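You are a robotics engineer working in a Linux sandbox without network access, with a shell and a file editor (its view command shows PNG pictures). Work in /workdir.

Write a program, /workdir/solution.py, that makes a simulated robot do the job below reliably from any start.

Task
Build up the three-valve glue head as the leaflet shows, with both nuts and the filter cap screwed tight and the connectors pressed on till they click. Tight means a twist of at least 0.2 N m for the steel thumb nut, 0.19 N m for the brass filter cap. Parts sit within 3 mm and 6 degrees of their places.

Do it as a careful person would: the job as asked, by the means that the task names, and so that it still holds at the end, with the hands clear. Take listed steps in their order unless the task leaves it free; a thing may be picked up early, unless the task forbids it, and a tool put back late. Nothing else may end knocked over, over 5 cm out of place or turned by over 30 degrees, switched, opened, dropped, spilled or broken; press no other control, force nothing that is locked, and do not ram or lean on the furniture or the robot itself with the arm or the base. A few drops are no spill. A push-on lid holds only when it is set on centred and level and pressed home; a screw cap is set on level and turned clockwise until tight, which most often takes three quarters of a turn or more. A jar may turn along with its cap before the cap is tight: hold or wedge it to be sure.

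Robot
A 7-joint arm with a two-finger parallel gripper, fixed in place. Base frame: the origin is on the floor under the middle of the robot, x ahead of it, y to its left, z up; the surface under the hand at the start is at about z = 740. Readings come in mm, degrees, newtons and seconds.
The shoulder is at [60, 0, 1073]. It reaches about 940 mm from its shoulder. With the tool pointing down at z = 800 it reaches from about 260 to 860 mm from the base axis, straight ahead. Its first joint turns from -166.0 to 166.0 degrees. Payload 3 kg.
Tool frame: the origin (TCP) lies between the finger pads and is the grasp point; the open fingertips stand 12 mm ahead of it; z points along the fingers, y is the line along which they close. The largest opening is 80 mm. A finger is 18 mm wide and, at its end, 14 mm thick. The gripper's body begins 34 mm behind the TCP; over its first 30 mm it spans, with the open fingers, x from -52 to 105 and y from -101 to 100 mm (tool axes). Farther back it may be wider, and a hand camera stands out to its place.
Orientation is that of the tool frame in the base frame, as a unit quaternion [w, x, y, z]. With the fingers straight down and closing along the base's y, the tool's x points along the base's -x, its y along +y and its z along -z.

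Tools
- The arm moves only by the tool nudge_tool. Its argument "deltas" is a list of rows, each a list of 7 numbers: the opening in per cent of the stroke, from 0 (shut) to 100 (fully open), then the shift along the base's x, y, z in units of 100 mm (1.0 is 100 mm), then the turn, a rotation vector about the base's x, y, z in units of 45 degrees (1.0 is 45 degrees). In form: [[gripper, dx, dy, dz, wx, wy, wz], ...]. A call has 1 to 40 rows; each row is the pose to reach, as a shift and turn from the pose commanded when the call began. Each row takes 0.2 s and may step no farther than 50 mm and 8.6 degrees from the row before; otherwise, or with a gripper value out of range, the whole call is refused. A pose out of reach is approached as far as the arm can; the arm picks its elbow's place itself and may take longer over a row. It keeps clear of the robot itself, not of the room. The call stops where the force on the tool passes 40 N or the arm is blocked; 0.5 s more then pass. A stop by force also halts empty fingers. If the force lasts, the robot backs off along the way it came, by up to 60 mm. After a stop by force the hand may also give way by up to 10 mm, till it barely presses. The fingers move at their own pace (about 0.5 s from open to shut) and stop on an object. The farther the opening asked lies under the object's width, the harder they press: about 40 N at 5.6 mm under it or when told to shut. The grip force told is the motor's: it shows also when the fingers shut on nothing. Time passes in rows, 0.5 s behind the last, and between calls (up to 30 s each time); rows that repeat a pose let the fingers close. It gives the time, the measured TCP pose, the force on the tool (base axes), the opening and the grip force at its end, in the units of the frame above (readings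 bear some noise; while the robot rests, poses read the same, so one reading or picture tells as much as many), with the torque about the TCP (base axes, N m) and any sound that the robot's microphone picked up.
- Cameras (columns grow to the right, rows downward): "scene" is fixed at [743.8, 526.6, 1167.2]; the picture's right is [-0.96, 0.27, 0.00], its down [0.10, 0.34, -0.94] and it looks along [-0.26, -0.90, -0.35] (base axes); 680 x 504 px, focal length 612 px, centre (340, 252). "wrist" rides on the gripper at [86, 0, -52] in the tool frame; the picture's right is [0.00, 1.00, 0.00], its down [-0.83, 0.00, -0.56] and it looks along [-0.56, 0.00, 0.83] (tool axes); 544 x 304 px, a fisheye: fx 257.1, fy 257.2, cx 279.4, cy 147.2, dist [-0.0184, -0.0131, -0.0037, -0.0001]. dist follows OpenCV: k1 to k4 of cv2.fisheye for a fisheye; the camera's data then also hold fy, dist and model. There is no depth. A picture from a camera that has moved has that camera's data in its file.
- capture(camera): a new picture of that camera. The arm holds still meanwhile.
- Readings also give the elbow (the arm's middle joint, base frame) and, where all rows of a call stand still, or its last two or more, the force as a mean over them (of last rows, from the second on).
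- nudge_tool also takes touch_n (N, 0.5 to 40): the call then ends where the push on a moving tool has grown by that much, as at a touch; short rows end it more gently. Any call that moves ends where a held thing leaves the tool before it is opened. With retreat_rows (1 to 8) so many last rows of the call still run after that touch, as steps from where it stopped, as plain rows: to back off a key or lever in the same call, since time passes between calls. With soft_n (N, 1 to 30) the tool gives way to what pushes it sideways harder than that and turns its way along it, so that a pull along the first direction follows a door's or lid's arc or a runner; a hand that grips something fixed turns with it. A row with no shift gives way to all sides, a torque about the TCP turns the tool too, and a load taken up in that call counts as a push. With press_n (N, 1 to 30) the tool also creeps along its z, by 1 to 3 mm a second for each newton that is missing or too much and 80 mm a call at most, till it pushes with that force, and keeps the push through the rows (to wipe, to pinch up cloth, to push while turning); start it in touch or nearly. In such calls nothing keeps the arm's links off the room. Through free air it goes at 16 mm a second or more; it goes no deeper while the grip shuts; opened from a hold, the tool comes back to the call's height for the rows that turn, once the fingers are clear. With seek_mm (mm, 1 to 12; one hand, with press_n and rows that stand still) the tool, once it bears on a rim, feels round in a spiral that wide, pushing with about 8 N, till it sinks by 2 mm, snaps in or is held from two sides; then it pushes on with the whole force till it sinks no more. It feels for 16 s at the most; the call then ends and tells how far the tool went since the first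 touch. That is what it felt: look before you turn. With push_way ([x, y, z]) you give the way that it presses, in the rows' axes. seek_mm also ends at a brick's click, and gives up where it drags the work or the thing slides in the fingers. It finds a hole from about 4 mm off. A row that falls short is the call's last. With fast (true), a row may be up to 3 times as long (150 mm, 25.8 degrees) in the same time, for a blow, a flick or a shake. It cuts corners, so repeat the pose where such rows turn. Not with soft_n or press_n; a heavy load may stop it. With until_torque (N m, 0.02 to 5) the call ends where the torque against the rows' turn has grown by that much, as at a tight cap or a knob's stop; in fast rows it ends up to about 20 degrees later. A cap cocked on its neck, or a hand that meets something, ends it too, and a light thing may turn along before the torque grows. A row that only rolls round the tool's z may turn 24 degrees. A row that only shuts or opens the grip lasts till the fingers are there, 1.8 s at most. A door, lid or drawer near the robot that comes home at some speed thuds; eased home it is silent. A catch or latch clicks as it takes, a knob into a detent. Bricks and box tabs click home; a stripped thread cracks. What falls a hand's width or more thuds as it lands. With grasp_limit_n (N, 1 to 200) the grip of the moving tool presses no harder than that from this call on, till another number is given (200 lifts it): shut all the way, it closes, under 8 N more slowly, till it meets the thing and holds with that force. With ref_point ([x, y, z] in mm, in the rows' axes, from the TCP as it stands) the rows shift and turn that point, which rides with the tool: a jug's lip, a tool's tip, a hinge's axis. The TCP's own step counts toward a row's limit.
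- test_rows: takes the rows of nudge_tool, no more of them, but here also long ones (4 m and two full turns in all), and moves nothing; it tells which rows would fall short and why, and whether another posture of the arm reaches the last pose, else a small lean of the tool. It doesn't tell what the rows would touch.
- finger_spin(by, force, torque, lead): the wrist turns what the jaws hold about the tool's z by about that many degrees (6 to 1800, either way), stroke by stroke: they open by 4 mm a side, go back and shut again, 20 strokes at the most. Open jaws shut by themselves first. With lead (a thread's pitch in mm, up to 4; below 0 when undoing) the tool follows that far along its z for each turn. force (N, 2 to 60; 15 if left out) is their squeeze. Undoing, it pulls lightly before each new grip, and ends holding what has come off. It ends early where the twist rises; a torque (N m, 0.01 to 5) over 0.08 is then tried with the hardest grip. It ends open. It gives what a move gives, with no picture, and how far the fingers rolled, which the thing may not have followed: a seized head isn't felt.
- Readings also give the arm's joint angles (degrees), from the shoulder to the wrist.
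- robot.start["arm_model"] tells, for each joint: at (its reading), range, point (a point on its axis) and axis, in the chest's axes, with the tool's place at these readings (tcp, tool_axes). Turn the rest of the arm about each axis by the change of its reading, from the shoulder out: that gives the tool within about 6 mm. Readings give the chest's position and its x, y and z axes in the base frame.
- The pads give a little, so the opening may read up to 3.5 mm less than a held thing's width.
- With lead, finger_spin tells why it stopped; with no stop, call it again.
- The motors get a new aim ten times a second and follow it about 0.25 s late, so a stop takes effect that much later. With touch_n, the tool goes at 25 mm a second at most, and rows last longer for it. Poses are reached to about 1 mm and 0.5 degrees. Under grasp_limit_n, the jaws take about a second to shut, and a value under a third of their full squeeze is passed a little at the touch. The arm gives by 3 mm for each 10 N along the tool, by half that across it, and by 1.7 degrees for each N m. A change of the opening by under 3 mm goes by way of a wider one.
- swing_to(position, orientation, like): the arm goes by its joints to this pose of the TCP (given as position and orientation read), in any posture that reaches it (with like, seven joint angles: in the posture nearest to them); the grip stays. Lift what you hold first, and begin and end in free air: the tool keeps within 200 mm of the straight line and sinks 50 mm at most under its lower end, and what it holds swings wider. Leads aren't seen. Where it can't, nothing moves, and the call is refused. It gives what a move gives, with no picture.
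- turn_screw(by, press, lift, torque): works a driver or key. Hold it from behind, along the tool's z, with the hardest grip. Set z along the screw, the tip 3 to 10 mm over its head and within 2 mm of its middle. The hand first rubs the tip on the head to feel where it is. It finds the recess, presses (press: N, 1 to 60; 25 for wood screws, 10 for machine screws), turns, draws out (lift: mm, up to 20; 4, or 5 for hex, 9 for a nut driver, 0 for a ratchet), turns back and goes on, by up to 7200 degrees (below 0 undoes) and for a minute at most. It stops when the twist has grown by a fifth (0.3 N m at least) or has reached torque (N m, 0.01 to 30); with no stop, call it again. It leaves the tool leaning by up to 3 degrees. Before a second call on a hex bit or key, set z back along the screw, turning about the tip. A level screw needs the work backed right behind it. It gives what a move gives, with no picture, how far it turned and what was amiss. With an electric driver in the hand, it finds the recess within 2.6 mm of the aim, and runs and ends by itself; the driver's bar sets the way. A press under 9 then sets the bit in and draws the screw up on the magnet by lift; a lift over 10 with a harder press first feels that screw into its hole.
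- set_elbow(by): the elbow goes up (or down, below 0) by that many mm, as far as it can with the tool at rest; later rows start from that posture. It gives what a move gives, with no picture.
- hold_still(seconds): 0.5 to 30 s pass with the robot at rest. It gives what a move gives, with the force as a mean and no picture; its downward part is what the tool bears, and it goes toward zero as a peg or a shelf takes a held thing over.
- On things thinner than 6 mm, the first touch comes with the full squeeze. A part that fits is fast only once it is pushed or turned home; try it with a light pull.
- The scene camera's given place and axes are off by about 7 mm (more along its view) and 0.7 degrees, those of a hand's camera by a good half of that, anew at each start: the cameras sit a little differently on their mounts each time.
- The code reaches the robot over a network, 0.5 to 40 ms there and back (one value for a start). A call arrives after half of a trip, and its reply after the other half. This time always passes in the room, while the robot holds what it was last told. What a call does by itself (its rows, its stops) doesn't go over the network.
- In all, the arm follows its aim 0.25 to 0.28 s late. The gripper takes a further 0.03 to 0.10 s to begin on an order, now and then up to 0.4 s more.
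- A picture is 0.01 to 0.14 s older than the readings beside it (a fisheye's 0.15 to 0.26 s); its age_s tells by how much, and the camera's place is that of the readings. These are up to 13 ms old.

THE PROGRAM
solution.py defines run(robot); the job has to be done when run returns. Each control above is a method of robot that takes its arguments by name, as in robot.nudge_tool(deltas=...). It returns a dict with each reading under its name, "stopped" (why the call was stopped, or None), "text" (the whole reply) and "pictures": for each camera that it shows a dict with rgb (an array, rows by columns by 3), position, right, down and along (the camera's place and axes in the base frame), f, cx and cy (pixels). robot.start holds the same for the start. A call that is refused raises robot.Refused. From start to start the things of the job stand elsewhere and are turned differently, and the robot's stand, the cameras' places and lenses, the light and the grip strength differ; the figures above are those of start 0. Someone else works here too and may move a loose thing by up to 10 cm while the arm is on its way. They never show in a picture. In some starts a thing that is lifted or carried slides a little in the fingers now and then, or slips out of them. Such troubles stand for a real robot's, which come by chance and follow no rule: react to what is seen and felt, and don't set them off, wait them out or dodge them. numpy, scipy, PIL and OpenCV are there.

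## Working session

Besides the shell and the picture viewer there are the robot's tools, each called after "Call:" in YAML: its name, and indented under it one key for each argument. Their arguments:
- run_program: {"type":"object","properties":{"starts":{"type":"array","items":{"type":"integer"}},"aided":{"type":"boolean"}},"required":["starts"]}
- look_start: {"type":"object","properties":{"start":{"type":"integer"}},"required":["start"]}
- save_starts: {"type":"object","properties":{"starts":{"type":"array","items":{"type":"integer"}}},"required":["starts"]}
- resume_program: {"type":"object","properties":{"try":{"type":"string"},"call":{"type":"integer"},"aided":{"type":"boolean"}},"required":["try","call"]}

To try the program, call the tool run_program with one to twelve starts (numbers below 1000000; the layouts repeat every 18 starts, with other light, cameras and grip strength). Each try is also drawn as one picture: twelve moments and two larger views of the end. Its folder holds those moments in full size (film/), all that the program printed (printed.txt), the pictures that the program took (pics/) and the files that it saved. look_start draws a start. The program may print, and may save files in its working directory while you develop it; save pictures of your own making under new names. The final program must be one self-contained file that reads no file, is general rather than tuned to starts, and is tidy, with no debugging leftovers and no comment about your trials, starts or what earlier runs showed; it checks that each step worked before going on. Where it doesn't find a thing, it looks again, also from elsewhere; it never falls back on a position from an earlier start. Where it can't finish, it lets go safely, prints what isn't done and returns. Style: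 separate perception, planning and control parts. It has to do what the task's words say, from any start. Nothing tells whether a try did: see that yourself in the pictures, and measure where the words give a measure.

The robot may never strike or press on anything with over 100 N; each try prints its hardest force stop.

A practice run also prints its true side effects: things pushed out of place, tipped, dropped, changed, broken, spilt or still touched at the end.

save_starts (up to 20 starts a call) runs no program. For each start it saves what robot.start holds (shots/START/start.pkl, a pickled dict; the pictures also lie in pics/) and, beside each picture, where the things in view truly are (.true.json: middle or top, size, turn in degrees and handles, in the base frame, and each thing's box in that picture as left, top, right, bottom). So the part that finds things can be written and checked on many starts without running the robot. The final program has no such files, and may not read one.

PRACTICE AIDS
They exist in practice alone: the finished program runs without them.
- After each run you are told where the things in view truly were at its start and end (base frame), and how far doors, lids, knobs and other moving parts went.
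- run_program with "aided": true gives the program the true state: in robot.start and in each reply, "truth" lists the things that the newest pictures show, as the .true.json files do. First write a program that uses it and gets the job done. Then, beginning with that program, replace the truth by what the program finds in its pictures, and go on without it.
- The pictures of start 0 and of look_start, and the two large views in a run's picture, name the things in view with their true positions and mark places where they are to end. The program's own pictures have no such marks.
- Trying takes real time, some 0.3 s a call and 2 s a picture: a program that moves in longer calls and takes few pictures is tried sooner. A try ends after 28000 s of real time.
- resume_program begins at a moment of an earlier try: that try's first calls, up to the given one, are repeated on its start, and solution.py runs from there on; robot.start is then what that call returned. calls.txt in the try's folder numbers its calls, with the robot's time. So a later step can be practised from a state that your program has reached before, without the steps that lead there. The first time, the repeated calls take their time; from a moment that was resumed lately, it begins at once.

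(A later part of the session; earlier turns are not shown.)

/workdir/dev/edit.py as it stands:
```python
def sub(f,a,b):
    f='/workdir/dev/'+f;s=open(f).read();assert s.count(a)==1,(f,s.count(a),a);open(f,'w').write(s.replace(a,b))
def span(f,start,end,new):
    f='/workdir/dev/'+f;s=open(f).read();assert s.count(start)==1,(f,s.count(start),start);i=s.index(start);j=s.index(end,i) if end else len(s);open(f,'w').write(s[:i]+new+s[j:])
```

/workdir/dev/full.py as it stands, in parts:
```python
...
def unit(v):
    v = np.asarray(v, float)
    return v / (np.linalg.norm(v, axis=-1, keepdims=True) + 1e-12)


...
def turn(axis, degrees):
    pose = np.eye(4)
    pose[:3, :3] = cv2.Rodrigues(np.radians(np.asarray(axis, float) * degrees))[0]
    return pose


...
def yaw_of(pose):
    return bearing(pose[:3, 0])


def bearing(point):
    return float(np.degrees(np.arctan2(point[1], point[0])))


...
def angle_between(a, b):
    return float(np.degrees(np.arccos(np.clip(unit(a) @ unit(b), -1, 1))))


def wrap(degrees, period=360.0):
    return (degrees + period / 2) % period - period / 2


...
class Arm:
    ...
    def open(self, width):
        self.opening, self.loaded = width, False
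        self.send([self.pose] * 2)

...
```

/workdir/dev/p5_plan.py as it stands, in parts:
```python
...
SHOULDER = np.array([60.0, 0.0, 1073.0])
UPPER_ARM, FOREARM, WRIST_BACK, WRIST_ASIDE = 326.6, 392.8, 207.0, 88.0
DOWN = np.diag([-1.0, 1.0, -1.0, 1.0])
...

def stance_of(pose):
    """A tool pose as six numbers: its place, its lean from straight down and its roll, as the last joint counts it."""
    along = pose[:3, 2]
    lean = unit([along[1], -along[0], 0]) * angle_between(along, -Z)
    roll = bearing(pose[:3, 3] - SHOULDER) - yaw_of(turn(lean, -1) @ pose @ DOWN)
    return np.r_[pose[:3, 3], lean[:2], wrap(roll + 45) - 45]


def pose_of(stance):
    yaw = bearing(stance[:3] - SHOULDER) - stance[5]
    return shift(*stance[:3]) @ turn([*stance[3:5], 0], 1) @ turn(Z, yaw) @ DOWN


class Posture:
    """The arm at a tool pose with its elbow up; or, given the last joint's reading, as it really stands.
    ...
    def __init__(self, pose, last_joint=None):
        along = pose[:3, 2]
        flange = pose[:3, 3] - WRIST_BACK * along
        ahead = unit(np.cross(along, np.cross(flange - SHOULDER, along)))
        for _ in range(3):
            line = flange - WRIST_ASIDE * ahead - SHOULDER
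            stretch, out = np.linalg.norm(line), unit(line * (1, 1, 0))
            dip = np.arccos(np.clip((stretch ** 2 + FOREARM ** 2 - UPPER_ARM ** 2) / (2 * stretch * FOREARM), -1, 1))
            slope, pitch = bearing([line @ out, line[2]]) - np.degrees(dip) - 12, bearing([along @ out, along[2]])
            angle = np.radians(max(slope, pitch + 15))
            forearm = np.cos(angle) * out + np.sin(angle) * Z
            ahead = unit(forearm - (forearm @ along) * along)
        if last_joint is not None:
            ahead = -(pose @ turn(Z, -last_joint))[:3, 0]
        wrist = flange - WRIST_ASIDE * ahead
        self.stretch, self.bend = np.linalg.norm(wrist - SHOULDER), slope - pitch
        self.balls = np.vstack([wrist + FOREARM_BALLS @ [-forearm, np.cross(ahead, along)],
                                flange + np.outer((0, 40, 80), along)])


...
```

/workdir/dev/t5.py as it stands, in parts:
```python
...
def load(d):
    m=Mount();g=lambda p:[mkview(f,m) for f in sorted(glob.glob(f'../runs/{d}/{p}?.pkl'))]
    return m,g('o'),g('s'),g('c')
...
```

```bash
cd /workdir/dev; cat p6_arm.py; sed -n 1,260p p7_job.py
```

```text
# ----------------------------------------------------------------------------------------------
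# Control: moving the arm
# ----------------------------------------------------------------------------------------------


class Trouble(Exception):
    """A step that did not work out."""


class OutOfReach(Trouble):
    """The arm cannot get to a pose; nothing has moved."""


class Slip(Trouble):
    """The part has left the fingers."""


def paced(poses, step, angle=8.0):
    """Rows along the poses (the first is where the tool is), none longer than step or turning more than angle."""
    gaps = [np.linalg.norm(gap(a, b), axis=1) for a, b in zip(poses, poses[1:])]
    clock = np.r_[0, np.cumsum([max(move / step, spin / angle) + 1e-6 for move, spin in gaps])]
    marks = np.interp(np.linspace(0, clock[-1], int(clock[-1]) + 2)[1:], clock, np.arange(len(poses)))
    firsts = np.minimum(marks.astype(int), len(poses) - 2)
    return [between(poses[k], poses[k + 1], mark - k) for k, mark in zip(firsts, marks)]


class Arm:
    """The arm, the gripper and the hand camera. Moves are reckoned from the pose as it was last read."""
    COMPLIANCE = np.array([0.15, 0.15, 0.3])

    def __init__(self, robot):
        self.robot = robot
        self.reading = robot.start
        self.opening = self.width
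        self.mount = Mount()
        self.camera = inverse(self.pose) @ View(robot.start['pictures']['wrist']).told
        self.loaded = False
        self.clicks = 0

    @property
    def pose(self):
        w, x, y, z = self.reading['orientation']
        pose = shift(*self.reading['position'])
        pose[:3, :3] = Rotation.from_quat([x, y, z, w]).as_matrix()
        return pose

    @property
    def width(self):
        return float(self.reading['width'])

    @property
    def force(self):
        return np.array(self.reading.get('mean force', self.reading['wrist_force']), float)

    @property
    def joints(self):
        return self.reading['joint angles']

    def rows(self, start, poses):
        """The poses as shifts and turns from start; a turn runs on past half a circle without a jump."""
        grip, rows, last = float(np.clip(self.opening / 0.8, 0, 100)), [], np.zeros(3)
        for move, spin in (gap(start, pose) for pose in poses):
            last = min(spin, spin - 360 * unit(spin), key=lambda choice: np.linalg.norm(choice - last))
            rows.append([grip, *map(float, np.r_[move / 100, last / 45])])
        return rows

    def send(self, poses, **options):
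        """Runs the rows, in as many calls as they need. False if one was stopped."""
        start = self.pose
        while poses:
            turned = np.cumsum([np.linalg.norm(gap(a, b)[1]) for a, b in zip([start, *poses], poses[:40])])
            count = max(1, np.count_nonzero(turned < 170))
            try:
                self.reading = self.robot.nudge_tool(deltas=self.rows(start, poses[:count]), **options)
            except self.robot.Refused as refusal:
                raise Trouble(f'a move was refused ({refusal})') from refusal
            self.clicks += 'snap' in str(self.reading.get('heard'))
            if self.loaded and (self.width < 4 or 'left the tool' in str(self.reading['stopped'])):
                raise Slip('the part slipped out of the fingers')
            if self.reading['stopped']:
                return False
            start, poses = poses[count - 1], poses[count:]
        return True

    def move(self, goal, step=20.0, rest=0, **options):
        return self.send(paced([self.pose, goal], step) + [goal] * rest, **options)

    def rise(self, height, step=15.0, **options):
        return self.move(shift(z=height) @ self.pose, step, **options)

    def raise_elbow(self):
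        """Brings the elbow back up where it has wandered aside, provided that the wrist is high enough to swing."""
        if abs(self.joints[2]) > 28 and Posture(self.pose, self.joints[6]).balls[0, 2] > TABLE + 270:
            self.reading = self.robot.set_elbow(by=200)

    def reaches(self, legs):
        """Asks the robot whether it can run along the legs."""
        poses = paced([self.pose, *itertools.chain(*legs)], 80, 25)[:39] + [legs[-1][-1]]
        return 'would fall short' not in self.robot.test_rows(deltas=self.rows(self.pose, poses))['text']

    def follow(self, legs):
        """Runs the legs of a route, slowly on the way up and down, and comes to rest at their ends."""
        rows = []
        for leg, speed in zip(legs, (15, 25 if self.loaded else 42, 15)):
            if len(leg) > 2 or distance(*leg) > 1 or len(legs) == 1:
                rows += paced(leg, speed) + [leg[-1]]
        if not self.send(rows + rows[-1:]):
            raise Trouble(f'the arm was stopped on its way ({self.reading["stopped"]})')

    def settle(self, goal, slack=0.45):
        """Takes out the small error with which a pose is reached."""
        for _ in range(6):
            move, spin = gap(self.pose, goal)
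            if np.hypot(*move[:2]) < slack and abs(move[2]) < 2 * slack and np.linalg.norm(spin) < 0.7:
                return
            if np.linalg.norm(self.force) > 6 or not self.move(between(self.pose, goal, 0.85), 10, rest=1):
                return

    def unload(self, keep=0.0):
        """Gives way to the force on the tool, so that nothing springs when the fingers open. keep: a push to leave."""
        if 'mean force' not in self.reading:
            self.send([self.pose] * 3)
        for _ in range(4):
            excess, axes = self.force - keep * Z, self.pose[:3, :3]
            if np.linalg.norm(excess) < 4:
                return
            self.move(shift(*0.8 * axes @ (self.COMPLIANCE * (excess @ axes))) @ self.pose, 3, rest=3)

    def squeeze(self, force):
        self.opening = 0.0
        self.send([self.pose] * 2, grasp_limit_n=force)

    def open(self, width):
        self.opening, self.loaded = width, False
        self.send([self.pose] * 2)

    def look(self):
        reply = self.robot.capture(camera='wrist')
        return View(reply['pictures']['wrist'], self.mount, self.pose, self.width)


# ----------------------------------------------------------------------------------------------
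# The job: looking round
# ----------------------------------------------------------------------------------------------


class Lookout:
    """Takes the hand camera to where it sees what is sought, and keeps what is known of the bench."""
    SWEEP = [(x, -150) for x in (330, 110, -110, -330)] + [(x, 120) for x in (-330, -110, 110, 330)]

    def __init__(self, arm):
        self.arm, self.bench = arm, None
        self.spreads = itertools.cycle((1.0, 1.4, 1.2))

    def view(self, room, target, span, rolls=(0, -180, -90, 90), pitches=(25, 12, 0, -15)):
        """A list of one view of the target, from the handiest of these stances; empty if none can be taken."""
        self.arm.opening = 10
        self.arm.raise_elbow()
        now, points, options = stance_of(self.arm.pose)[5], hand_points(round(self.arm.width)), []
        for (i, roll), (j, pitch) in itertools.product(enumerate(rolls), enumerate(pitches)):
            pose = outlook(self.arm.camera, target, span, roll, pitch)
            if np.isfinite(strain(pose)) and room.safe_height(pose, points) <= pose[2, 3]:
                options.append((strain(pose) + 10 * j + 40 * (i > 1) + abs(roll - now) / 6, pose))
        for _, pose in sorted(options, key=lambda option: option[0]):
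            legs = route(self.arm.pose, pose, room, points)
            if legs and self.arm.reaches(legs):
                self.arm.follow(legs)
                return [self.arm.look()]
        return []

    def circle(self, target, span):
        """Views of the target from three sides."""
        room, sides = self.bench.room(), [(0, -30, 30), (-100, -120, -75), (-180, -160, 90)]
        order = 1 if stance_of(self.arm.pose)[5] > -90 else -1
        return [view for rolls in sides[::order] for view in self.view(room, target, span, rolls, (0, 12, -15, 25))]

    def sweep(self):
        """Views all over the bench, from other places than the last time."""
        room, frame, spread = self.bench.room(), self.bench.manifold.pose, next(self.spreads)
        return [view for spot in self.SWEEP for view in self.view(room, apply(frame, spread * np.r_[spot, 0]), 300)]

    def overview(self, ahead):
        """Finds the manifold and the leaflet from high up, first in the direction given and then to its sides."""
        empty, views = Room(shift(z=TABLE), np.zeros((2, 2)), []), []
        for aside in (0, 35, -35):
            for pitch in (22, -12):
                pose = turn(Z, ahead + aside) @ shift(450, 0, TABLE + 370) @ turn(Y, pitch) @ DOWN
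                self.arm.follow(route(self.arm.pose, pose, empty, hand_points(10)))
                views.append(self.arm.look())
            manifold = find_manifold(views)
            leaflet = manifold and find_leaflet(views, manifold)
            if leaflet:
                self.bench = Bench(manifold, leaflet, views)
                return views
        raise Trouble('the manifold with its leaflet was not found')

    def survey(self, scene):
        """Finds the manifold, learns from it how the camera sits, and then finds the parts."""
        self.arm.opening = 10
        ahead = bench_bearing(scene)
        high = self.overview(bearing(self.arm.pose[:3, 3]) if ahead is None else ahead)
        bench, wide, close = self.bench, self.sweep(), []
        for span in (210, 240):
            room, deck = bench.room(), apply(bench.manifold.pose, (32, 0, DECK))
            for roll in (-180, -125, -70, -15, 40, 90):
                close += self.view(room, deck, span, (roll,), (0, 10, -10, 20))
            if align_camera(close, wide, bench.manifold) > 0.5:
                break
        else:
            raise Trouble('the pictures of the manifold do not agree')
        bench.leaflet = refine_leaflet(high + wide, bench.manifold, bench.leaflet)
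        bench.chart(high + wide)
        bench.search(wide + close, (bench.manifold.pose, 540, 340))
        bench.chart(high + wide + close)
        for kind in bench.SEARCH_ORDER:
            self.follow_up(kind)
        for kind in [kind for kind in PARTS if bench.missing(kind)][:1]:
            self.look_for(kind, None)

    def examine(self, near):
        """Takes stock anew round a point."""
        spot = np.r_[near[:2], TABLE]
        views = self.circle(spot, 260)
        self.bench.review(views)
        self.bench.search(views, (shift(*spot), 170, 170), tumbled=True)

    def follow_up(self, kind):
        """Has a closer look at the places where a missing thing of the kind may be."""
        examined = []
        for spot in self.bench.suspects.pop(kind, []):
            if self.bench.missing(kind) and len(examined) < 3 and all(np.linalg.norm(spot - e) > 70 for e in examined):
                examined.append(spot)
                self.examine(spot)
        self.bench.suspects.pop(kind, None)

    def look_for(self, kind, near):
        """Seeks the missing parts of a kind, however they lie: round a point, and then all over the bench."""
        bench = self.bench
        if near is not None:
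            self.examine(near)
            self.follow_up(kind)
        if bench.missing(kind):
            views = self.sweep()
            bench.review(views)
            bench.search(views, (bench.manifold.pose, 640, 440), tumbled=True)
            for sought in ['rack'] * (kind == 'plunger') + [kind]:
                self.follow_up(sought)


# ----------------------------------------------------------------------------------------------
# The job: fitting the parts
# ----------------------------------------------------------------------------------------------


class Handler:
    """Takes a part, carries it and lets it go.

    held: the kind of part in the fingers. hold: the tool's pose in its frame. last_seen: where a part got out of sight.
    barred: tool poses that have proved to be of no use. doubted: places where a view from above did not show a part.
    """
    HOVER = 50.0

    def __init__(self, arm, bench):
        self.arm, self.bench = arm, bench
        self.held, self.hold, self.grip, self.last_seen = None, None, None, None
        self.barred, self.doubted = [], []

    def in_hand(self):
        return Body(self.held, self.arm.pose @ inverse(self.hold))

    def travel(self, grasp, height):
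        """Goes to a height over the grasp, if the arm can get to the grasp itself."""
        arm, room, points = self.arm, self.bench.room(), hand_points(round(grasp.opening))
        if self.held:
            points = np.vstack([points, apply(inverse(self.hold), SHAPES[self.held].corners)])
        arm.raise_elbow()
        legs = route(arm.pose, shift(z=height) @ grasp.pose, room, points)
        if legs and arm.reaches([*legs, [grasp.pose]]):
            steep = len(legs) == 3 and room.arm_gap(Posture(grasp.pose).balls) < 2 * Room.ARM_MARGIN
            arm.follow(legs[:2] if steep else legs)
            if room.arm_gap(Posture(grasp.pose, arm.joints[6]).balls) > Room.LEAST_ARM_MARGIN:
                return arm.follow(legs[2:]) if steep else None
        self.barred.append(grasp.pose)
        raise OutOfReach('the hand cannot get there')

    def approach(self, goal):
        """Goes down to a pose, feeling for what may be in the way. True if it got there."""
        arm, over = self.arm, shift(z=5) @ goal
        rows = paced([arm.pose, shift(z=30) @ goal, over], 10) + [over]
        if arm.send(rows, touch_n=8) and arm.move(goal, 3, rest=1, touch_n=8):
            arm.settle(goal, 0.6)
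        else:
            arm.unload()
        return arm.pose[2, 3] < goal[2, 3] + 2.5

    def lose_sight(self, body):
        self.bench.loose.remove(body)
        self.last_seen = body.middle

    def take(self, transfer):
        """Looks at the part from over it, and grips it where it then is."""
        arm, body, grasp = self.arm, transfer.body, transfer.take
        self.travel(grasp, self.HOVER)
        arm.open(grasp.opening)
        before = body.pose
        found_again = any(np.linalg.norm(spot - body.middle) < 6 for spot in self.doubted)
        if not (self.bench.confirm(body, [arm.look()]) or found_again):
            self.doubted.append(body.middle)
            self.lose_sight(body)
            raise Trouble('it is not to be seen where it was')
        if np.linalg.norm(gap(before, body.pose), axis=1).max() > 8:
            raise Trouble('it stands otherwise than it seemed from afar')
        if not self.approach(body.pose @ inverse(before) @ grasp.pose):
            self.barred.append(grasp.pose)
            self.lose_sight(body)
            raise Trouble('the fingers met something on their way down')
        arm.squeeze(PARTS[body.kind].squeeze)
        if not -3.5 < arm.width - transfer.grip.width < 1.5 + 0.7 * skew_of(body.kind, transfer.grip, transfer.hold):
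            self.barred.append(grasp.pose)
            self.bench.phantoms += [body] * (arm.width < 4)
            self.lose_sight(body)
            raise Trouble(f'the fingers closed to {arm.width:.1f} mm')
        stray = twist_of(inverse(body.pose @ transfer.hold) @ arm.pose) * BETWEEN_PADS
        self.held, self.hold, self.grip, arm.loaded = body.kind, nudged(transfer.hold, stray), transfer.grip, True
        self.bench.loose.remove(body)

    def shove(self, body, start, move):
        """Pushes the part along the table with the fingers shut."""
        arm = self.arm
        self.travel(start, self.HOVER)
        self.barred.append(start.pose)
        arm.open(start.opening)
        if self.approach(start.pose):
            arm.move(shift(*move) @ start.pose, 5, rest=1, touch_n=8)
            body.pose = shift(*gap(start.pose, arm.pose)[0] * (1, 1, 0)) @ body.pose
            arm.move(shift(*-6 * unit(move)) @ arm.pose, 5)

    def lift(self):
        """Tries with a light pull whether the part comes free."""
        return self.arm.rise(10, step=5, touch_n=15)

    def check_hold(self, view):
        slide = slide_in_hand(self.in_hand(), view, self.bench.bodies)
        if slide is not None:
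            self.hold = self.hold @ inverse(slide)
            raise Trouble('it has slid in the fingers')

    def set_down(self, grasp):
        """Puts the part on the table; how it then lies has to be seen."""
        if grasp.pose is None:
            raise Trouble('there is no place to put it down')
        self.travel(grasp, 30)
        self.approach(grasp.pose)
        if self.arm.pose[2, 3] > grasp.pose[2, 3] + 12:
            self.barred.append(grasp.pose)
            raise Trouble('something is in the way where it was to be put down')
        self.let_go(grasp.opening)

    def disown(self):
        """From here on, the part is not counted as being in the fingers."""
        self.held, self.last_seen, self.arm.loaded = None, self.arm.pose[:3, 3], False

    def let_go(self, opening):
        self.disown()
        self.arm.unload()
        self.arm.open(opening)
        self.arm.rise(self.HOVER, rest=1)

    def withdraw(self):
        """Opens the fingers where they are shut and lifts the hand clear of all parts."""
        arm = self.arm
        if arm.opening == 0:
            arm.unload()
            arm.open(arm.width + SNUG)
        if arm.pose[2, 3] < TABLE + 185:
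            arm.rise(TABLE + 190 - arm.pose[2, 3], rest=1)


class Screwing:
    """Turns a threaded part on its seat, stroke by stroke, between the rolls low and high."""
    LIGHT_GRIP, HARD_GRIP = 20.0, 200.0
    RUN_DOWN_TORQUE, TIGHTENING_TORQUE, PROOF_TORQUE = 0.14, 0.36, 0.22

    def __init__(self, arm, room, seat, grip):
        self.arm, self.opening = arm, round(grip.width + SNUG)
        self.goal = seat @ grip.frame @ DOWN @ shift(z=-BITE)
        self.low, self.high = free_sweep(room, self.goal, hand_points(self.opening))
        if self.high - self.low < 30:
            raise Trouble('the hand has no room to turn it')

    def stance(self, height, roll):
        return pose_of(np.r_[self.goal[:3, 3] + height * Z, 0, 0, roll])

    def roll(self, angle, pace, lead=0.0, **options):
        """Turns the hand clockwise, following a thread. Gives the angle that it turned and whether it was stopped."""
        start = self.arm.pose
        angles = np.linspace(0, angle, int(abs(angle) / pace) + 2)[1:]
        free = self.arm.send([start @ shift(z=lead * a / 360) @ turn(Z, a) for a in angles], **options)
        return stance_of(self.arm.pose)[5] - stance_of(start)[5], not free
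```

```bash
cd /workdir/dev; sed -n 260,510p p7_job.py; cat d_run.py
```

```text
        return stance_of(self.arm.pose)[5] - stance_of(start)[5], not free

    def regrip(self, height, roll, force):
        self.arm.unload()
        self.arm.open(self.opening)
        self.roll(roll - stance_of(self.arm.pose)[5], 22)
        self.arm.settle(self.stance(height, roll), 0.6)
        self.arm.squeeze(force)
        self.arm.unload()

    def run_down(self, height):
        """Spins the part, which stands so high over its seat, till the twist rises."""
        allowance = 360 * (1.6 * height / THREAD_LEAD + 1.5)
        self.regrip(height, self.low, self.LIGHT_GRIP)
        self.arm.unload(keep=4)
        while allowance > 0:
            angle, met = self.roll(self.high - self.low, 20, THREAD_LEAD, until_torque=self.RUN_DOWN_TORQUE)
            height, allowance = max(0, height - THREAD_LEAD * angle / 360), allowance - max(angle, 30)
            if met:
                return
            self.regrip(height, self.low, self.LIGHT_GRIP)

    def back_off(self, height):
        """Undoes a part that binds before it is home by a stroke."""
        self.regrip(height, self.high, self.HARD_GRIP)
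        self.roll(self.low - self.high, 12, THREAD_LEAD, until_torque=self.TIGHTENING_TORQUE)

    def meets(self, torque, span, pace):
        """Whether the part, turned with the hardest grip, resists with the torque within the span."""
        self.regrip(0, self.low, self.HARD_GRIP)
        return self.roll(min(span, self.high - self.low), pace, until_torque=torque)[1]

    def tighten(self):
        """Turns till the twist is well over what is asked, or the pads slip. True if the part then bears that twist."""
        for _ in range(3):
            firm = 0
            for _ in range(3):
                firm += self.meets(self.TIGHTENING_TORQUE, 80, 8)
                if firm == 2:
                    return True
            if self.meets(self.PROOF_TORQUE, 40, 3):
                return True
        return False


class Builder:
    """Takes one part after the other to its seat, and makes sure of each before it goes on."""
    SETBACKS, TRIES_PER_GRIP = 12, 4

    def __init__(self, arm, lookout):
        self.arm, self.lookout, self.bench = arm, lookout, lookout.bench
        self.handler = Handler(arm, self.bench)
        self.tries = 0

    def build(self):
        for kind, index in STEPS:
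            self.install(kind, index)

    def install(self, kind, index):
        handler, patience, troubled = self.handler, self.SETBACKS, False
        handler.barred, handler.doubted, handler.last_seen, self.bench.phantoms = [], [], None, []
        while (kind, index) not in self.bench.fitted:
            if patience <= 0:
                raise Trouble(f'{name_of(kind, index)} could not be fitted')
            try:
                if troubled and not handler.held:
                    handler.withdraw()
                troubled = False
                self.attempt(kind, index)
                patience -= 1
            except OutOfReach:
                patience -= 0.2
            except Trouble as trouble:
                print(f'{name_of(kind, index)}: {trouble}')
                troubled, patience = True, patience - 1
                if isinstance(trouble, Slip):
                    handler.disown()

    def attempt(self, kind, index):
        """One step toward having the seat filled: a part is fitted, or else laid where it can be taken better."""
        handler, seat = self.handler, self.bench.seat(kind, index)
        if not handler.held:
            if self.bench.missing(kind):
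                self.seek(kind, index)
            if (kind, index) in self.bench.fitted:
                return
            handler.take(self.choose(kind, index))
            self.tries = 0
            if not handler.lift():
                if PARTS[kind].thread and distance(handler.in_hand().pose, seat) < PARTS[kind].thread + 5:
                    return self.screw(kind, index)
                handler.disown()
                raise Trouble('what the fingers hold does not come free')
        planner = Planner(self.bench, handler.in_hand(), seat, handler.barred)
        grasp = planner.seating(handler.hold, handler.grip, stance_of(self.arm.pose)[5])
        if grasp.cost < np.inf and self.tries < self.TRIES_PER_GRIP:
            self.seat(kind, index, grasp)
        else:
            handler.set_down(planner.laying(handler.hold, handler.grip))

    def seek(self, kind, index):
        """Finds a part that is unaccounted for. One that was lost near its seat may have fallen onto it."""
        near, seat = self.handler.last_seen, self.bench.seat(kind, index)[:3, 3]
        self.handler.last_seen = None
        if near is not None and np.hypot(*(near - seat)[:2]) < 45:
            body = self.bench.on_seat(kind, index, self.lookout.circle(seat, 200))
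            if body and self.bench.sits_right(body, index) and not (PARTS[kind].thread or kind == 'connector'):
                self.bench.enter(body, index)
            elif body:
                self.bench.loose.append(body)
        if self.bench.missing(kind):
            self.lookout.look_for(kind, near)

    def choose(self, kind, index):
        """The best transfer for any loose part of the kind; one that is in the way at the seat goes first."""
        seat, bodies = self.bench.seat(kind, index), self.bench.of_kind(kind)
        bodies = [body for body in bodies if distance(body.pose, seat) < 30] or bodies
        plans = [Planner(self.bench, body, seat, self.handler.barred).plan() for body in bodies]
        best = min([Transfer(), *plans], key=lambda plan: plan.cost)
        if not bodies:
            raise Trouble('none is in sight')
        if best.body is None:
            self.free_up(bodies[0], seat)
            raise Trouble('the hand could not get round it as it lay')
        return best

    def free_up(self, body, seat):
        """Has a closer look at a part that the hand cannot get round, and pushes it to where there is more room."""
        handler = self.handler
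        self.lookout.examine(body.middle)
        planner = Planner(self.bench, body, seat, handler.barred)
        if body in self.bench.loose and planner.plan().body is None:
            shove = planner.shoving()
            if shove:
                handler.shove(body, *shove)
            else:
                handler.barred = []
            handler.lose_sight(body)

    def seat(self, kind, index, grasp):
        """Puts the held part on its seat, makes it fast, lets go and looks at it."""
        arm, handler, bench, part = self.arm, self.handler, self.bench, PARTS[kind]
        handler.travel(grasp, part.mouth + 15)
        self.tries += 1
        view, planned = arm.look(), bench.seat(kind, index)
        handler.check_hold(view)
        if kind == 'connector':
            bench.locate_coil(index, view, handler.in_hand())
        goal = bench.seat(kind, index) @ inverse(planned) @ grasp.pose
        if not self.insert(kind, goal):
            arm.unload()
            arm.move(shift(z=part.mouth + 15) @ goal, 5)
            raise Trouble('it does not go onto its seat')
        if part.thread:
            return self.screw(kind, index)
        handler.let_go(grasp.opening)
        body = self.inspect(kind, index)
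        if kind != 'connector' and not bench.sits_right(body, index):
            bench.loose.append(body)
            raise Trouble('it does not sit right')
        bench.enter(body, index)

    def insert(self, kind, goal):
        """Lowers the part onto its seat, feeling round for the way in if it catches. True if it went home."""
        arm, part, clicks = self.arm, PARTS[kind], self.arm.clicks
        over = shift(z=part.mouth + 2.5) @ goal
        if not arm.move(over, 4, rest=1, touch_n=8):
            return False
        arm.settle(over)
        if kind == 'connector':
            arm.move(goal, 2, touch_n=3)
            if arm.pose[2, 3] < goal[2, 3] + part.mouth + 1:
                arm.send([arm.pose] * 2, press_n=30, seek_mm=3)
            return arm.clicks > clicks
        rest = shift(z=part.thread) @ goal
        arm.send(paced([arm.pose, shift(z=4) @ rest], 4) + paced([shift(z=4) @ rest, shift(z=-3) @ rest], 1.5), touch_n=8)
        if arm.pose[2, 3] > rest[2, 3] + 2.4:
            arm.send([arm.pose] * 2, press_n=10, seek_mm=4, push_way=[0, 0, -1])
        return arm.pose[2, 3] < rest[2, 3] + 2.4

    def screw(self, kind, index):
        """Runs the part that stands on its thread down, looks that it is home, and tightens it."""
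        handler, bench, seat = self.handler, self.bench, self.bench.seat(kind, index)
        height = np.clip(handler.in_hand().place[2] - seat[2, 3], 0, PARTS[kind].thread)
        handler.disown()
        screwing = Screwing(self.arm, bench.room(), seat, handler.grip)
        screwing.run_down(height)
        handler.let_go(screwing.opening)
        body = self.inspect(kind, index)
        bench.loose.append(body)
        height = max(0.0, body.place[2] - seat[2, 3])
        grasp = Grasp(screwing.stance(height, screwing.low), screwing.opening)
        handler.travel(grasp, handler.HOVER)
        self.arm.open(grasp.opening)
        if not handler.approach(grasp.pose):
            handler.lose_sight(body)
            raise Trouble('the fingers met something on their way down')
        if height > 1.5:
            screwing.back_off(height)
            raise Trouble('it binds before it is home')
        if not screwing.tighten():
            print(f'{name_of(kind, index)}: the pads slip before it is proved tight')
        handler.let_go(screwing.opening)
        bench.loose.remove(body)
        bench.enter(body, index)

    def inspect(self, kind, index):
        """The part as it is seen at its seat. One that looks amiss is looked at from other sides too."""
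        bench, views = self.bench, [self.arm.look()]
        body = bench.on_seat(kind, index, views)
        if not (body and bench.sits_right(body, index)):
            body = bench.on_seat(kind, index, views + self.lookout.circle(bench.seat(kind, index)[:3, 3], 200))
        if not body:
            raise Trouble('it is not to be seen on its seat')
        return body

    def finish(self):
        """Puts down what the hand may still hold, and takes the hand clear."""
        handler = self.handler
        if handler.held:
            planner = Planner(self.bench, handler.in_hand(), np.eye(4), [])
            handler.set_down(planner.laying(handler.hold, handler.grip))
        handler.withdraw()
        self.arm.rise(80)


def run(robot):
    arm = Arm(robot)
    lookout, builder = Lookout(arm), None
    try:
        lookout.survey(View(robot.start['pictures']['scene']))
        builder = Builder(arm, lookout)
        builder.build()
    except Trouble as trouble:
        print(f'Giving up: {trouble}.')
    try:
        if builder:
            builder.finish()
    except Trouble as trouble:
        print(f'The hand could not be taken clear: {trouble}.')
    left = [name_of(*step) for step in STEPS if not builder or step not in builder.bench.fitted]
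    print(f'Not fitted: {", ".join(left)}.' if left else 'The glue head is built up.')
# development wrapper: logs, saved views, checkpoints
exec(open('/workdir/dev/d_head.py').read())
import inspect,traceback
T0=time.time();LOG=open('log.txt','w',buffering=1);STATE={'calls':0,'views':0,'bench':None}
def log(*a): print('[%4d %4.0fs]'%(STATE['calls'],time.time()-T0),*a,file=LOG)
def local(p):
    b=STATE['bench'];return p if b is None else apply(inverse(b.manifold.pose),p)
def callers(): return '<'.join(f.function for f in inspect.stack(0)[2:9] if f.function not in ('send','wrapped','call','run','install','build','attempt','<module>','main','_run_code','_run_module_code','run_path','_run_module_as_main','<listcomp>'))
class Proxy:
    def __init__(s,robot): s.r=robot;s.start=robot.start;s.Refused=robot.Refused
    def __getattr__(s,name):
        def call(**kw):
            STATE['calls']+=1
            r=getattr(s.r,name)(**kw);STATE['truth']=r.get('truth') or STATE.get('truth');STATE['reply']=r
            if name in('nudge_tool','hold_still','swing_to','finger_spin','set_elbow'):
                extra=' / '.join(l for l in r['text'].split('\n') if not l.startswith(('t:','position','orientation','wrist_force','torque','width','finger_force','joint','elbow','chest','truth','mean force','stops so far','hardest press','joints allow')))
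                log('   %-28s n%-2d p%s q3 %.0f q7 %.0f F%s Tz %.2f w %.1f g %.0f t %.0f'%(callers()[:28],len(kw.get('deltas',())),np.round(local(r['position']),1),r['joint angles'][2],r['joint angles'][6],np.round(r.get('mean force',r['wrist_force']),0),r['torque'][2],r['width'],r['finger_force'],r['t']),{k:v for k,v in kw.items() if k!='deltas'} or '',extra.replace('the force on the tool','force').replace('; the commanded pose is now the measured one','').replace('; the commanded pose now lies on the row\'s line, as far along as the tool got','')[:170])
            return r
        return call
def _look(self):
    r=self.robot.capture(camera='wrist');pic=r['pictures']['wrist'];STATE['views']+=1;name='v%03d'%STATE['views']
    pickle.dump(dict(pic=dict(pic),p=self.pose[:3,3],R=self.pose[:3,:3],width=self.width,truth=r.get('truth'),who=callers(),mount=(self.mount.correction,self.mount.zoom),
        bodies=[(b.kind,b.pose) for b in STATE['bench'].bodies] if STATE['bench'] else None,held=(STATE['builder'].handler.held,STATE['builder'].handler.hold) if STATE.get('builder') and STATE['builder'].handler.held else None),open(name+'.pkl','wb'))
    log('  view',name,callers());return View(pic,self.mount,self.pose,self.width)
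Arm.look=_look
def spy(owner,name,after):
    old=owner[name] if isinstance(owner,dict) else getattr(owner,name)
    def wrapped(*a,**k):
        r=old(*a,**k);after(r,*a,**k);return r
    owner.__setitem__(name,wrapped) if isinstance(owner,dict) else setattr(owner,name,wrapped)
NAMES=dict(filter='screen')
def true_of(body):
    T=[t for t in STATE.get('truth') or [] if NAMES.get(body.kind,body.kind) in t['name']]
    if not T: return ''
    t=min(T,key=lambda t:np.linalg.norm(t['centre']-body.middle))
    if np.linalg.norm(t['centre']-body.middle)>45: return '(no truth near)'
    return 'truth-seen %s tilt %s dyaw %.0f'%(np.round(t['centre']-body.middle,1),t['tilt'],wrap(t['yaw']-yaw_of(body.pose),PERIODS.get(body.kind,1e-6)))
spy(globals(),'refit',lambda r,body,*a,**k:log('  refit',callers()[:24],body.kind,'share %.2f'%r[1],np.round(twist_of(inverse(body.pose)@r[0].pose),1),true_of(r[0])))
MERITS=[]
spy(Evidence,'merit',lambda r,s,b,share:MERITS.append('%.2f(%.2f)'%(r,share)) if 'confirm' in callers() else None)
spy(Bench,'confirm',lambda r,s,b,v:(log('  confirm',callers()[:20],b.kind,np.round(local(b.middle)),r,*MERITS,true_of(b)),MERITS.clear()))
spy(globals(),'slide_in_hand',lambda r,b,v,o:log('  slide',b.kind,r if r is None else np.round(twist_of(r),1),true_of(b)))
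spy(Arm,'reaches',lambda r,*a:r or log('  UNREACHABLE',callers()[:30],np.round(stance_of(a[1][-1][-1])),'strain %.0f'%strain(a[1][-1][-1]),STATE['reply']['text'][:400].replace('\n',' / ')))
spy(Bench,'candidates',lambda r,s,kind,*a:log('  candidates',kind,[('%.2f'%m,np.round(local(b.middle)),round(tilt_of(b.pose))) for m,b in r[:4]]))
spy(Bench,'__init__',lambda r,s,*a:STATE.update(bench=s))
spy(Builder,'__init__',lambda r,s,*a:STATE.update(builder=s))
def show(t):
    f=lambda g:'roll %4.0f lean %2.0f cant %.0f op %d c %3.0f'%(stance_of(g.pose)[5],angle_between(g.pose[:3,2],-Z),abs(90-angle_between(g.pose[:3,1],Z)),g.opening,g.cost)
    return '%s at %s tilt %.0f: '%(t.body.kind,np.round(local(t.body.middle)),tilt_of(t.body.pose))+f(t.take)+' -> '+f(t.leave)+(' seat' if t.leave.cost<200 else ' TABLE')
spy(Planner,'shoving',lambda r,s:log('SHOVE',r and (np.round(stance_of(r[0].pose)),round(r[0].cost),np.round(r[1]))))
spy(Builder,'choose',lambda r,*a:log('PLAN',show(r)))
def checkpoint(builder,name):
    b=builder.bench;P=lambda x:(x.kind,x.pose)
    pickle.dump(dict(man=b.manifold.pose,leaf=b.leaflet.pose,loose=[P(x) for x in b.loose],fitted={k:x.pose for k,x in b.fitted.items()},ground=np.float16(b.ground),top=b.top,
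        mount=(builder.arm.mount.correction,builder.arm.mount.zoom),camera=builder.arm.camera,opening=builder.arm.opening,held=(builder.handler.held,builder.handler.hold,builder.handler.held and PARTS[builder.handler.held].grips.index(builder.handler.grip)),last_seen=builder.handler.last_seen),open('cp%d.pkl'%STATE['calls'],'wb'))
    log('CHECKPOINT',name)
_attempt=Builder.attempt
def attempt(self,kind,index):
    checkpoint(self,'%s %d'%(kind,index))
    try: return _attempt(self,kind,index)
    except Trouble as e: log('TROUBLE',kind,index,e);raise
Builder.attempt=attempt
def restore(robot,path):
    r=pickle.load(open(path,'rb'));arm=Arm.__new__(Arm);arm.robot=robot;arm.reading=robot.start;arm.loaded=False;arm.clicks=0;arm.mount=Mount()
    arm.mount.correction,arm.mount.zoom=r['mount'];arm.camera=r['camera'];arm.opening=r['opening']
    if 'position' not in robot.start: arm.reading=robot.hold_still(seconds=0.5)
    b=Bench.__new__(Bench);b.manifold=Body('manifold',r['man']);b.leaflet=Body('leaflet',r['leaf']);b.loose=[Body(k,p) for k,p in r['loose']]
    b.fitted={k:Body(k[0],p) for k,p in r['fitted'].items()};b.ground=np.float64(r['ground']);b.top=r['top'];STATE['bench']=b
    STATE['calls']+=int(path.split('cp')[-1][:-4])
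    look=Lookout(arm);look.bench=b;builder=Builder(arm,look);b.suspects={};b.phantoms=[];builder.handler.held,builder.handler.hold,g=r.get('held',(None,None,None));builder.handler.grip=builder.handler.held and PARTS[builder.handler.held].grips[g];arm.loaded=bool(builder.handler.held);builder.handler.last_seen=r['last_seen'];return builder
_run=run
def run(robot):
    try: _run(Proxy(robot))
    except Exception: log(traceback.format_exc());raise
    finally: log('END')
```

```bash
cd /workdir/dev; cat edit.py d_head.py build.sh lg.sh; cat t36.py; cat t30.py; grep -n "maps\[" p*.py | cut -c1-150; ls ../runs | tail -15; du -sh ../runs; df -h /workdir | tail -1; free -m
```

```text
def sub(f,a,b):
    f='/workdir/dev/'+f;s=open(f).read();assert s.count(a)==1,(f,s.count(a),a);open(f,'w').write(s.replace(a,b))
def span(f,start,end,new):
    f='/workdir/dev/'+f;s=open(f).read();assert s.count(start)==1,(f,s.count(start),start);i=s.index(start);j=s.index(end,i) if end else len(s);open(f,'w').write(s[:i]+new+s[j:])
import pickle,glob,json,time,sys,os
for _f in ('p1_core','p2_kit','p3_view','p3b_find','p4_bench','p5_plan','p5b_grasp','p6_arm','p7_job'):
    if os.path.exists('/workdir/dev/%s.py'%_f): exec(compile(open('/workdir/dev/%s.py'%_f).read(),'/workdir/dev/%s.py'%_f,'exec'))
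np.set_printoptions(precision=2,suppress=True,linewidth=200)
ZOOM_DOUBT=0.01; WOBBLE=[.15,.15,.15,.04,.04,.04]
def mkview(f,mount=None):
    r=pickle.load(open(f,'rb'));T=shift(*r['p']);T[:3,:3]=r['R']
    v=View(r['pic'],mount,T,r['width']);v.name=f;v.truth=r.get('truth');return v
def overlay(view,bodies,sc=2,crop=None,others=None):
    im=cv2.resize(view.image.astype(np.uint8)[:,:,::-1],None,fx=sc,fy=sc,interpolation=cv2.INTER_CUBIC)
    for b in bodies:
        pts=match_edges(view,b,bodies if others is None else others,2)[0]
        if len(pts):
            for u in view.project(pts): cv2.circle(im,tuple(np.round(((u+.5)*sc-.5)*4).astype(int)),3 if sc>1.5 else 2,(0,0,255) if b.kind!='bar' else (0,255,255),-1,cv2.LINE_AA,2)
    if crop is not None:
        u=view.project(crop[0]);h=crop[1]
        im=cv2.copyMakeBorder(im,*[int(h*sc)]*4,cv2.BORDER_CONSTANT)
        x,y=np.round(np.clip(u,0,view.image.shape[1::-1])*sc).astype(int);im=im[y:y+2*int(h*sc),x:x+2*int(h*sc)]
    return im
def grid(ims,cols,out='/workdir/view/m.png'):
    h=max(i.shape[0] for i in ims); w=max(i.shape[1] for i in ims)
    m=np.zeros(((len(ims)+cols-1)//cols*h,cols*w,3),np.uint8)
    for k,i in enumerate(ims): m[k//cols*h:k//cols*h+i.shape[0],k%cols*w:k%cols*w+i.shape[1]]=i
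    cv2.imwrite(out,m)
#!/bin/bash
# writes the self-contained program
cd /workdir/dev; cat p1_core.py p2_kit.py p3_view.py p3b_find.py p4_bench.py p5_plan.py p5b_grasp.py p6_arm.py p7_job.py > /workdir/dev/full.py
python3 -m py_compile full.py && [ "$1" = go ] && cp full.py /workdir/solution.py
#!/bin/bash
# lg.sh RUN FROMCALL TOCALL [grep -v pattern]
sed 's/^\[ *\([0-9]*\) *[0-9]*s\]/\1/; s/  */ /g; s/\. / /g; s/\.\]/]/g; s/-0\b/0/g; s/\[ /[/g' /workdir/runs/$1/log.txt | awk -v a=$2 -v b=$3 '$1>=a && $1<=b' | grep -v "settle<" | grep -Ev "${4:-^$}" | cut -c1-${W:-190}
__name__='x'
import sys;A=sys.argv[1:];sys.argv=sys.argv[:1];exec(open('t30.py').read())
def lastcp(run,kind):
    for c in sorted((int(f.split('cp')[-1][:-4]) for f in glob.glob('../runs/%s/cp*.pkl'%run)),reverse=True):
        b=lcp(run,c)
        if b.of_kind(kind): last=b,c
        if any(s[0]==kind for s in STEPS if s not in b.fitted) and [s for s in STEPS if s not in b.fitted][0][0]==kind and b.of_kind(kind): return b,c
    return last
CASES=(('028_start28','coil',2),('028_start33','seal',2),('028_start27','filter',0),('028_start35','bar',0),('028_start29','seal',2))
if A:
  ims=[]
  for run,kind,i in CASES:
    b,c=lastcp(run,kind);n=b.of_kind(kind)[-1];back=inverse(b.manifold.pose)
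    print(run,c,kind,np.round(apply(back,n.middle)),'yaw %.0f tilt %.0f r %.0f'%(yaw_of(back@n.pose),tilt_of(n.pose),np.hypot(*(n.middle-SHOULDER)[:2])),'leaflet',twist_of(back@b.leaflet.pose)[[0,1,5]].round(),'shoulder',apply(back,SHOULDER).round())
    im=picture(b,1);u=apply(back,n.middle)[:2]-Room.LOW;u=(int(u[0]),int(Room.SIZE[1]-u[1]));cv2.circle(im,u,35,(0,0,255),2)
    s=apply(back,SHOULDER)[:2]-Room.LOW;cv2.line(im,u,(int(s[0]),int(Room.SIZE[1]-s[1])),(255,0,0),1)
    im=cv2.copyMakeBorder(im,250,250,250,250,0)[u[1]+30:u[1]+470,u[0]+30:u[0]+470];ims.append(im)
  grid(ims,3)
__name__='x';exec(open('vw.py').read())
def show(t,b):
    if not t.body: return 'none'
    f=lambda g:'roll %4.0f lean %2.0f cant %2.0f op %d c %3.0f'%(stance_of(g.pose)[5],angle_between(g.pose[:3,2],-Z),abs(90-angle_between(g.pose[:3,1],Z)),g.opening,g.cost)
    return f(t.take)+' -> '+f(t.leave)+' grip %s skew %.0f'%(t.grip.frame[:3,3],skew_of(t.body.kind,t.grip,t.hold))
if __name__=='x' and len(sys.argv)>1:
  for run,cp,kind,i in (('027_start5',483,'nut',1),('027_start1',377,'bar',0),('025_start24',152,'plunger',1)):
    b=lcp(run,cp);b.suspects={}
    for n in b.of_kind(kind):
        t0=time.time();P=Planner(b,n,b.seat(kind,i),[]);r=P.plan();print(kind,np.round(apply(inverse(b.manifold.pose),n.middle)),round(tilt_of(n.pose)),show(r,b),'%.1fs'%(time.time()-t0))
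p3_view.py:30:    maps['brass'] = ramp(red - blue, 0.15, 0.35) * ramp(light + red, -1.2, -0.8) * (1 - maps['red'])
p3_view.py:32:    maps['grey'] = pale * (1 - np.max(list(maps.values()), 0))
p3_view.py:33:    maps['thing'] = np.max(list(maps.values()), 0)
p3_view.py:34:    maps['white'] = maps['thing'] * ramp(light, -0.1, 0.15)
p3_view.py:35:    maps['steel'] = np.maximum(maps['grey'], ramp(light, -0.2, -0.45) * (1 - maps['thing']))
p3_view.py:36:    maps['dark'] = ramp(light, -0.55, -0.95)
p3_view.py:37:    maps['table'] = (1 - maps['thing']) * ramp(red + blue, 0.1, 0.05)
p3b_find.py:46:            self.layers.append(cv2.merge([view.maps[inner] * free, -view.maps[outer] * free, free]))
p3b_find.py:96:            votes += list(sample(view.maps[colour], view.project(spots))[view.sees(spots, [body, *self.known])])
p4_bench.py:16:    green = sample(view.maps['table'], pixels) * view.frames(pixels)
p4_bench.py:66:        return np.array([sample(view.maps[colour] * view.free([manifold]), view.project(points),
p4_bench.py:95:    layers = [np.dstack([view.maps['table'], view.maps['thing']]) * view.free(known)[..., None] for view in views]
027_start4
027_start5
027_start7
028_start1
028_start27
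028_start28
028_start29
028_start30
028_start31
028_start32
028_start33
028_start34
028_start35
028_start5
028_start7
2.5G	../runs
/dev/vda        252G  3.9G   78G   5% /
               total        used        free      shared  buff/cache   available
Mem:            3984         346        3571          13         294        3638
Swap:              0           0           0
```

```bash
cd /workdir/dev; cat vw.py; python3 - <<'E'
import pickle
r=pickle.load(open('../runs/026_start26/rec.pkl','rb'));print(type(r),len(r));print(r[0] if isinstance(r,list) else list(r)[:5])
E
```

```text
exec(open('/workdir/dev/d_head.py').read())
def lv(run,n):
    f='/workdir/runs/%s/v%03d.pkl'%(run,n);r=pickle.load(open(f,'rb'));m=Mount();m.correction,m.zoom=r['mount'];v=mkview(f,m)
    v.bodies=[Body(k,p) for k,p in r['bodies'] or []];v.held=r['held'] and Body(r['held'][0],v.tool@inverse(r['held'][1]));v.who=r['who'];return v
if __name__=='__main__':
    ims=[];sc=float(os.environ.get('SC',2));h=int(os.environ.get('H',90))
    for n in sys.argv[2:]:
        v=lv(sys.argv[1],int(n));B=[v.held] if v.held else v.bodies[:1]+v.bodies[2:]
        if os.environ.get('RAW'): B=[]
        im=overlay(v,B,sc,(v.held.middle if v.held else apply(v.tool,(0,0,50)),h) if h else None,v.bodies+B).copy()
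        cv2.putText(im,n+' '+v.who[:14],(3,14),0,.5,(0,255,255),1);ims.append(im)
    grid(ims,int(os.environ.get('C',4)))
def lcp(run,call):
    r=pickle.load(open('/workdir/runs/%s/cp%d.pkl'%(run,call),'rb'))
    b=Bench.__new__(Bench);b.manifold=Body('manifold',r['man']);b.leaflet=Body('leaflet',r['leaf']);b.loose=[Body(k,p) for k,p in r['loose']]
    b.fitted={k:Body(k[0],p) for k,p in r['fitted'].items()};b.ground=np.float64(r['ground']);b.top=r['top'];b.mount=r['mount'];b.suspects={};b.phantoms=[];return b
def lvs(run,ns,b):
    V=[lv(run,n) for n in ns]
    for v in V: v.mount.correction,v.mount.zoom=b.mount
    return V
def picture(bench,f=.4):
    im=np.uint8(np.clip(np.sqrt(bench.room().heights)*13,0,255));im=cv2.cvtColor(im,cv2.COLOR_GRAY2BGR)
    im[...,1]=np.maximum(im[...,1],60*cv2.resize(np.uint8(bench.top),Room.SIZE[::-1],interpolation=0))
    return cv2.resize(np.ascontiguousarray(im.transpose(1,0,2)[::-1]),None,fx=f,fy=f,interpolation=cv2.INTER_AREA)
<class 'list'> 70
(array([[ 5.61873950e-01, -6.88212833e-01, -4.58977953e-01,
         2.94500000e+02],
       [-8.14596732e-01, -3.63748861e-01, -4.51795230e-01,
        -1.89500000e+02],
       [ 1.43978568e-01,  6.27733911e-01, -7.64996934e-01,
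         9.01800000e+02],
       [ 0.00000000e+00,  0.00000000e+00,  0.00000000e+00,
         1.00000000e+00]]), [0.7, -13.3, -23.0, 162.0, -48.5, 61.2, -106.5], [62.0, -34.4, 1396.7], array([[ 5.63367510e-01, -6.87380830e-01, -4.58393546e-01,
         2.94664134e+02],
       [-8.13966590e-01, -3.66615768e-01, -4.50612104e-01,
        -1.89047793e+02],
       [ 1.41687820e-01,  6.26977251e-01, -7.66044443e-01,
         9.01800175e+02],
       [ 0.00000000e+00,  0.00000000e+00,  0.00000000e+00,
         1.00000000e+00]]), '')
```

```bash
cd /workdir/dev; python3 - <<'E'
from edit import *
span('p5_plan.py','def stance_of(pose):','def pose_of','''def stance_of(pose):
    """A tool pose as six numbers: its place, its lean from straight down and its roll, near the last joint's angle."""
    along, joint = pose[:3, 2], Posture(pose).last_joint
    lean = unit([along[1], -along[0], 0]) * angle_between(along, -Z)
    roll = bearing(pose[:3, 3] - SHOULDER) - yaw_of(turn(lean, -1) @ pose @ DOWN)
    return np.r_[pose[:3, 3], lean[:2], joint + wrap(roll - joint)]


''')
sub('p5_plan.py','''        wrist = flange - WRIST_ASIDE * ahead
''','''        wrist = flange - WRIST_ASIDE * ahead
        self.last_joint = wrap(45 - bearing(-ahead @ pose[:3, :3])) - 45
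''')
E
cat > t37.py <<'E'
exec(open('d_head.py').read())
r=pickle.load(open('../runs/026_start26/rec.pkl','rb'))
for pose,q,el,goal,txt in r[::2]:
    s=stance_of(pose);P=Posture(pose)
    print('lean %3.0f r %3.0f roll %5.0f model %5.0f real %5.0f  q3 %4.0f q5 %4.0f q6 %4.0f bend %3.0f'%(np.hypot(*s[3:5]),np.hypot(*(pose[:3,3]-SHOULDER)[:2]),s[5],P.last_joint,q[6],q[2],q[4],q[5],P.bend),txt[:30])
E
python3 t37.py
```

```text
lean  40 r 301 roll  -161 model  -110 real  -106  q3  -23 q5  -48 q6   61 bend  49 
lean  20 r 575 roll    49 model    20 real    19  q3   -6 q5   34 q6   20 bend  16 
lean  20 r 391 roll    25 model     9 real    11  q3  -13 q5   14 q6   59 bend  58 
lean  20 r 344 roll  -161 model  -197 real  -204  q3   12 q5   52 q6   19 bend  11 
lean   0 r 554 roll   -43 model   -43 real   -42  q3    5 q5   -1 q6   46 bend  46 
lean  20 r 533 roll   -36 model   -62 real   -61  q3   -1 q5   29 q6   22 bend  19 
lean   0 r 407 roll   -42 model   -42 real   -41  q3   -3 q5   -0 q6   38 bend  38 
lean   0 r 484 roll   -48 model   -48 real   -48  q3  -12 q5    0 q6   39 bend  39 
lean   0 r 365 roll   -20 model   -20 real   -10  q3  -32 q5  -15 q6   32 bend  31 
lean  20 r 327 roll   -70 model   -94 real   -85  q3  -24 q5   12 q6   48 bend  48 
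lean   0 r 363 roll   -16 model   -16 real    -2  q3  -35 q5  -20 q6   40 bend  38 
lean  40 r 618 roll  -132 model  -132 real  -130  q3    4 q5   -2 q6  106 bend 106 
lean   0 r 655 roll  -160 model  -160 real  -157  q3    7 q5   -4 q6   53 bend  54 
lean   0 r 655 roll  -121 model  -121 real  -114  q3   19 q5  -10 q6   53 bend  53 
lean   0 r 477 roll    45 model    45 real    45  q3    4 q5    0 q6   39 bend  39 
lean   0 r 310 roll   -76 model   -76 real   -76  q3    0 q5    0 q6   34 bend  34 
lean  20 r 534 roll   -60 model   -39 real   -41  q3  -10 q5  -21 q6   52 bend  50 
lean  40 r 554 roll   -97 model  -123 real  -121  q3    7 q5   29 q6   76 bend  75 
lean   0 r 332 roll   -82 model   -82 real   -87  q3    9 q5    6 q6   36 bend  36 
lean  20 r 512 roll  -137 model  -101 real  -103  q3    0 q5  -38 q6   20 bend  16 
lean   0 r 354 roll    16 model    16 real    14  q3    3 q5    2 q6   40 bend  41 
lean  20 r 685 roll   -19 model   -28 real   -37  q3  -27 q5   32 q6   81 bend  76 
lean   0 r 677 roll   -79 model   -79 real   -84  q3  -13 q5    8 q6   52 bend  52 
lean   0 r 570 roll   -76 model   -76 real   -79  q3   -9 q5    5 q6   40 bend  40 
lean   0 r 464 roll  -141 model  -141 real  -141  q3   -6 q5    0 q6   36 bend  36 
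lean  20 r 309 roll  -163 model  -172 real  -169  q3  -14 q5    5 q6   53 bend  53 
lean   0 r 484 roll   -75 model   -75 real   -76  q3  -22 q5    1 q6   39 bend  39 
lean   0 r 389 roll  -146 model  -146 real  -143  q3   -8 q5   -3 q6   39 bend  39 
lean  39 r 664 roll  -145 model  -137 real  -111  q3  -18 q5  -33 q6  -12 bend -12 
lean   0 r 438 roll   -38 model   -38 real   -36  q3  -12 q5   -2 q6   42 bend  42 
lean   0 r 599 roll    71 model    71 real    72  q3    3 q5   -1 q6   50 bend  50 
lean  20 r 551 roll  -165 model  -165 real  -164  q3    7 q5   -2 q6   71 bend  71 
lean  20 r 306 roll  -118 model  -149 real  -167  q3   38 q5   61 q6   49 bend  29 
lean  20 r 342 roll    55 model    78 real    67  q3   35 q5   -8 q6   49 bend  50 
lean   0 r 651 roll  -166 model  -167 real  -138  q3   65 q5  -49 q6   64 bend  51 
```

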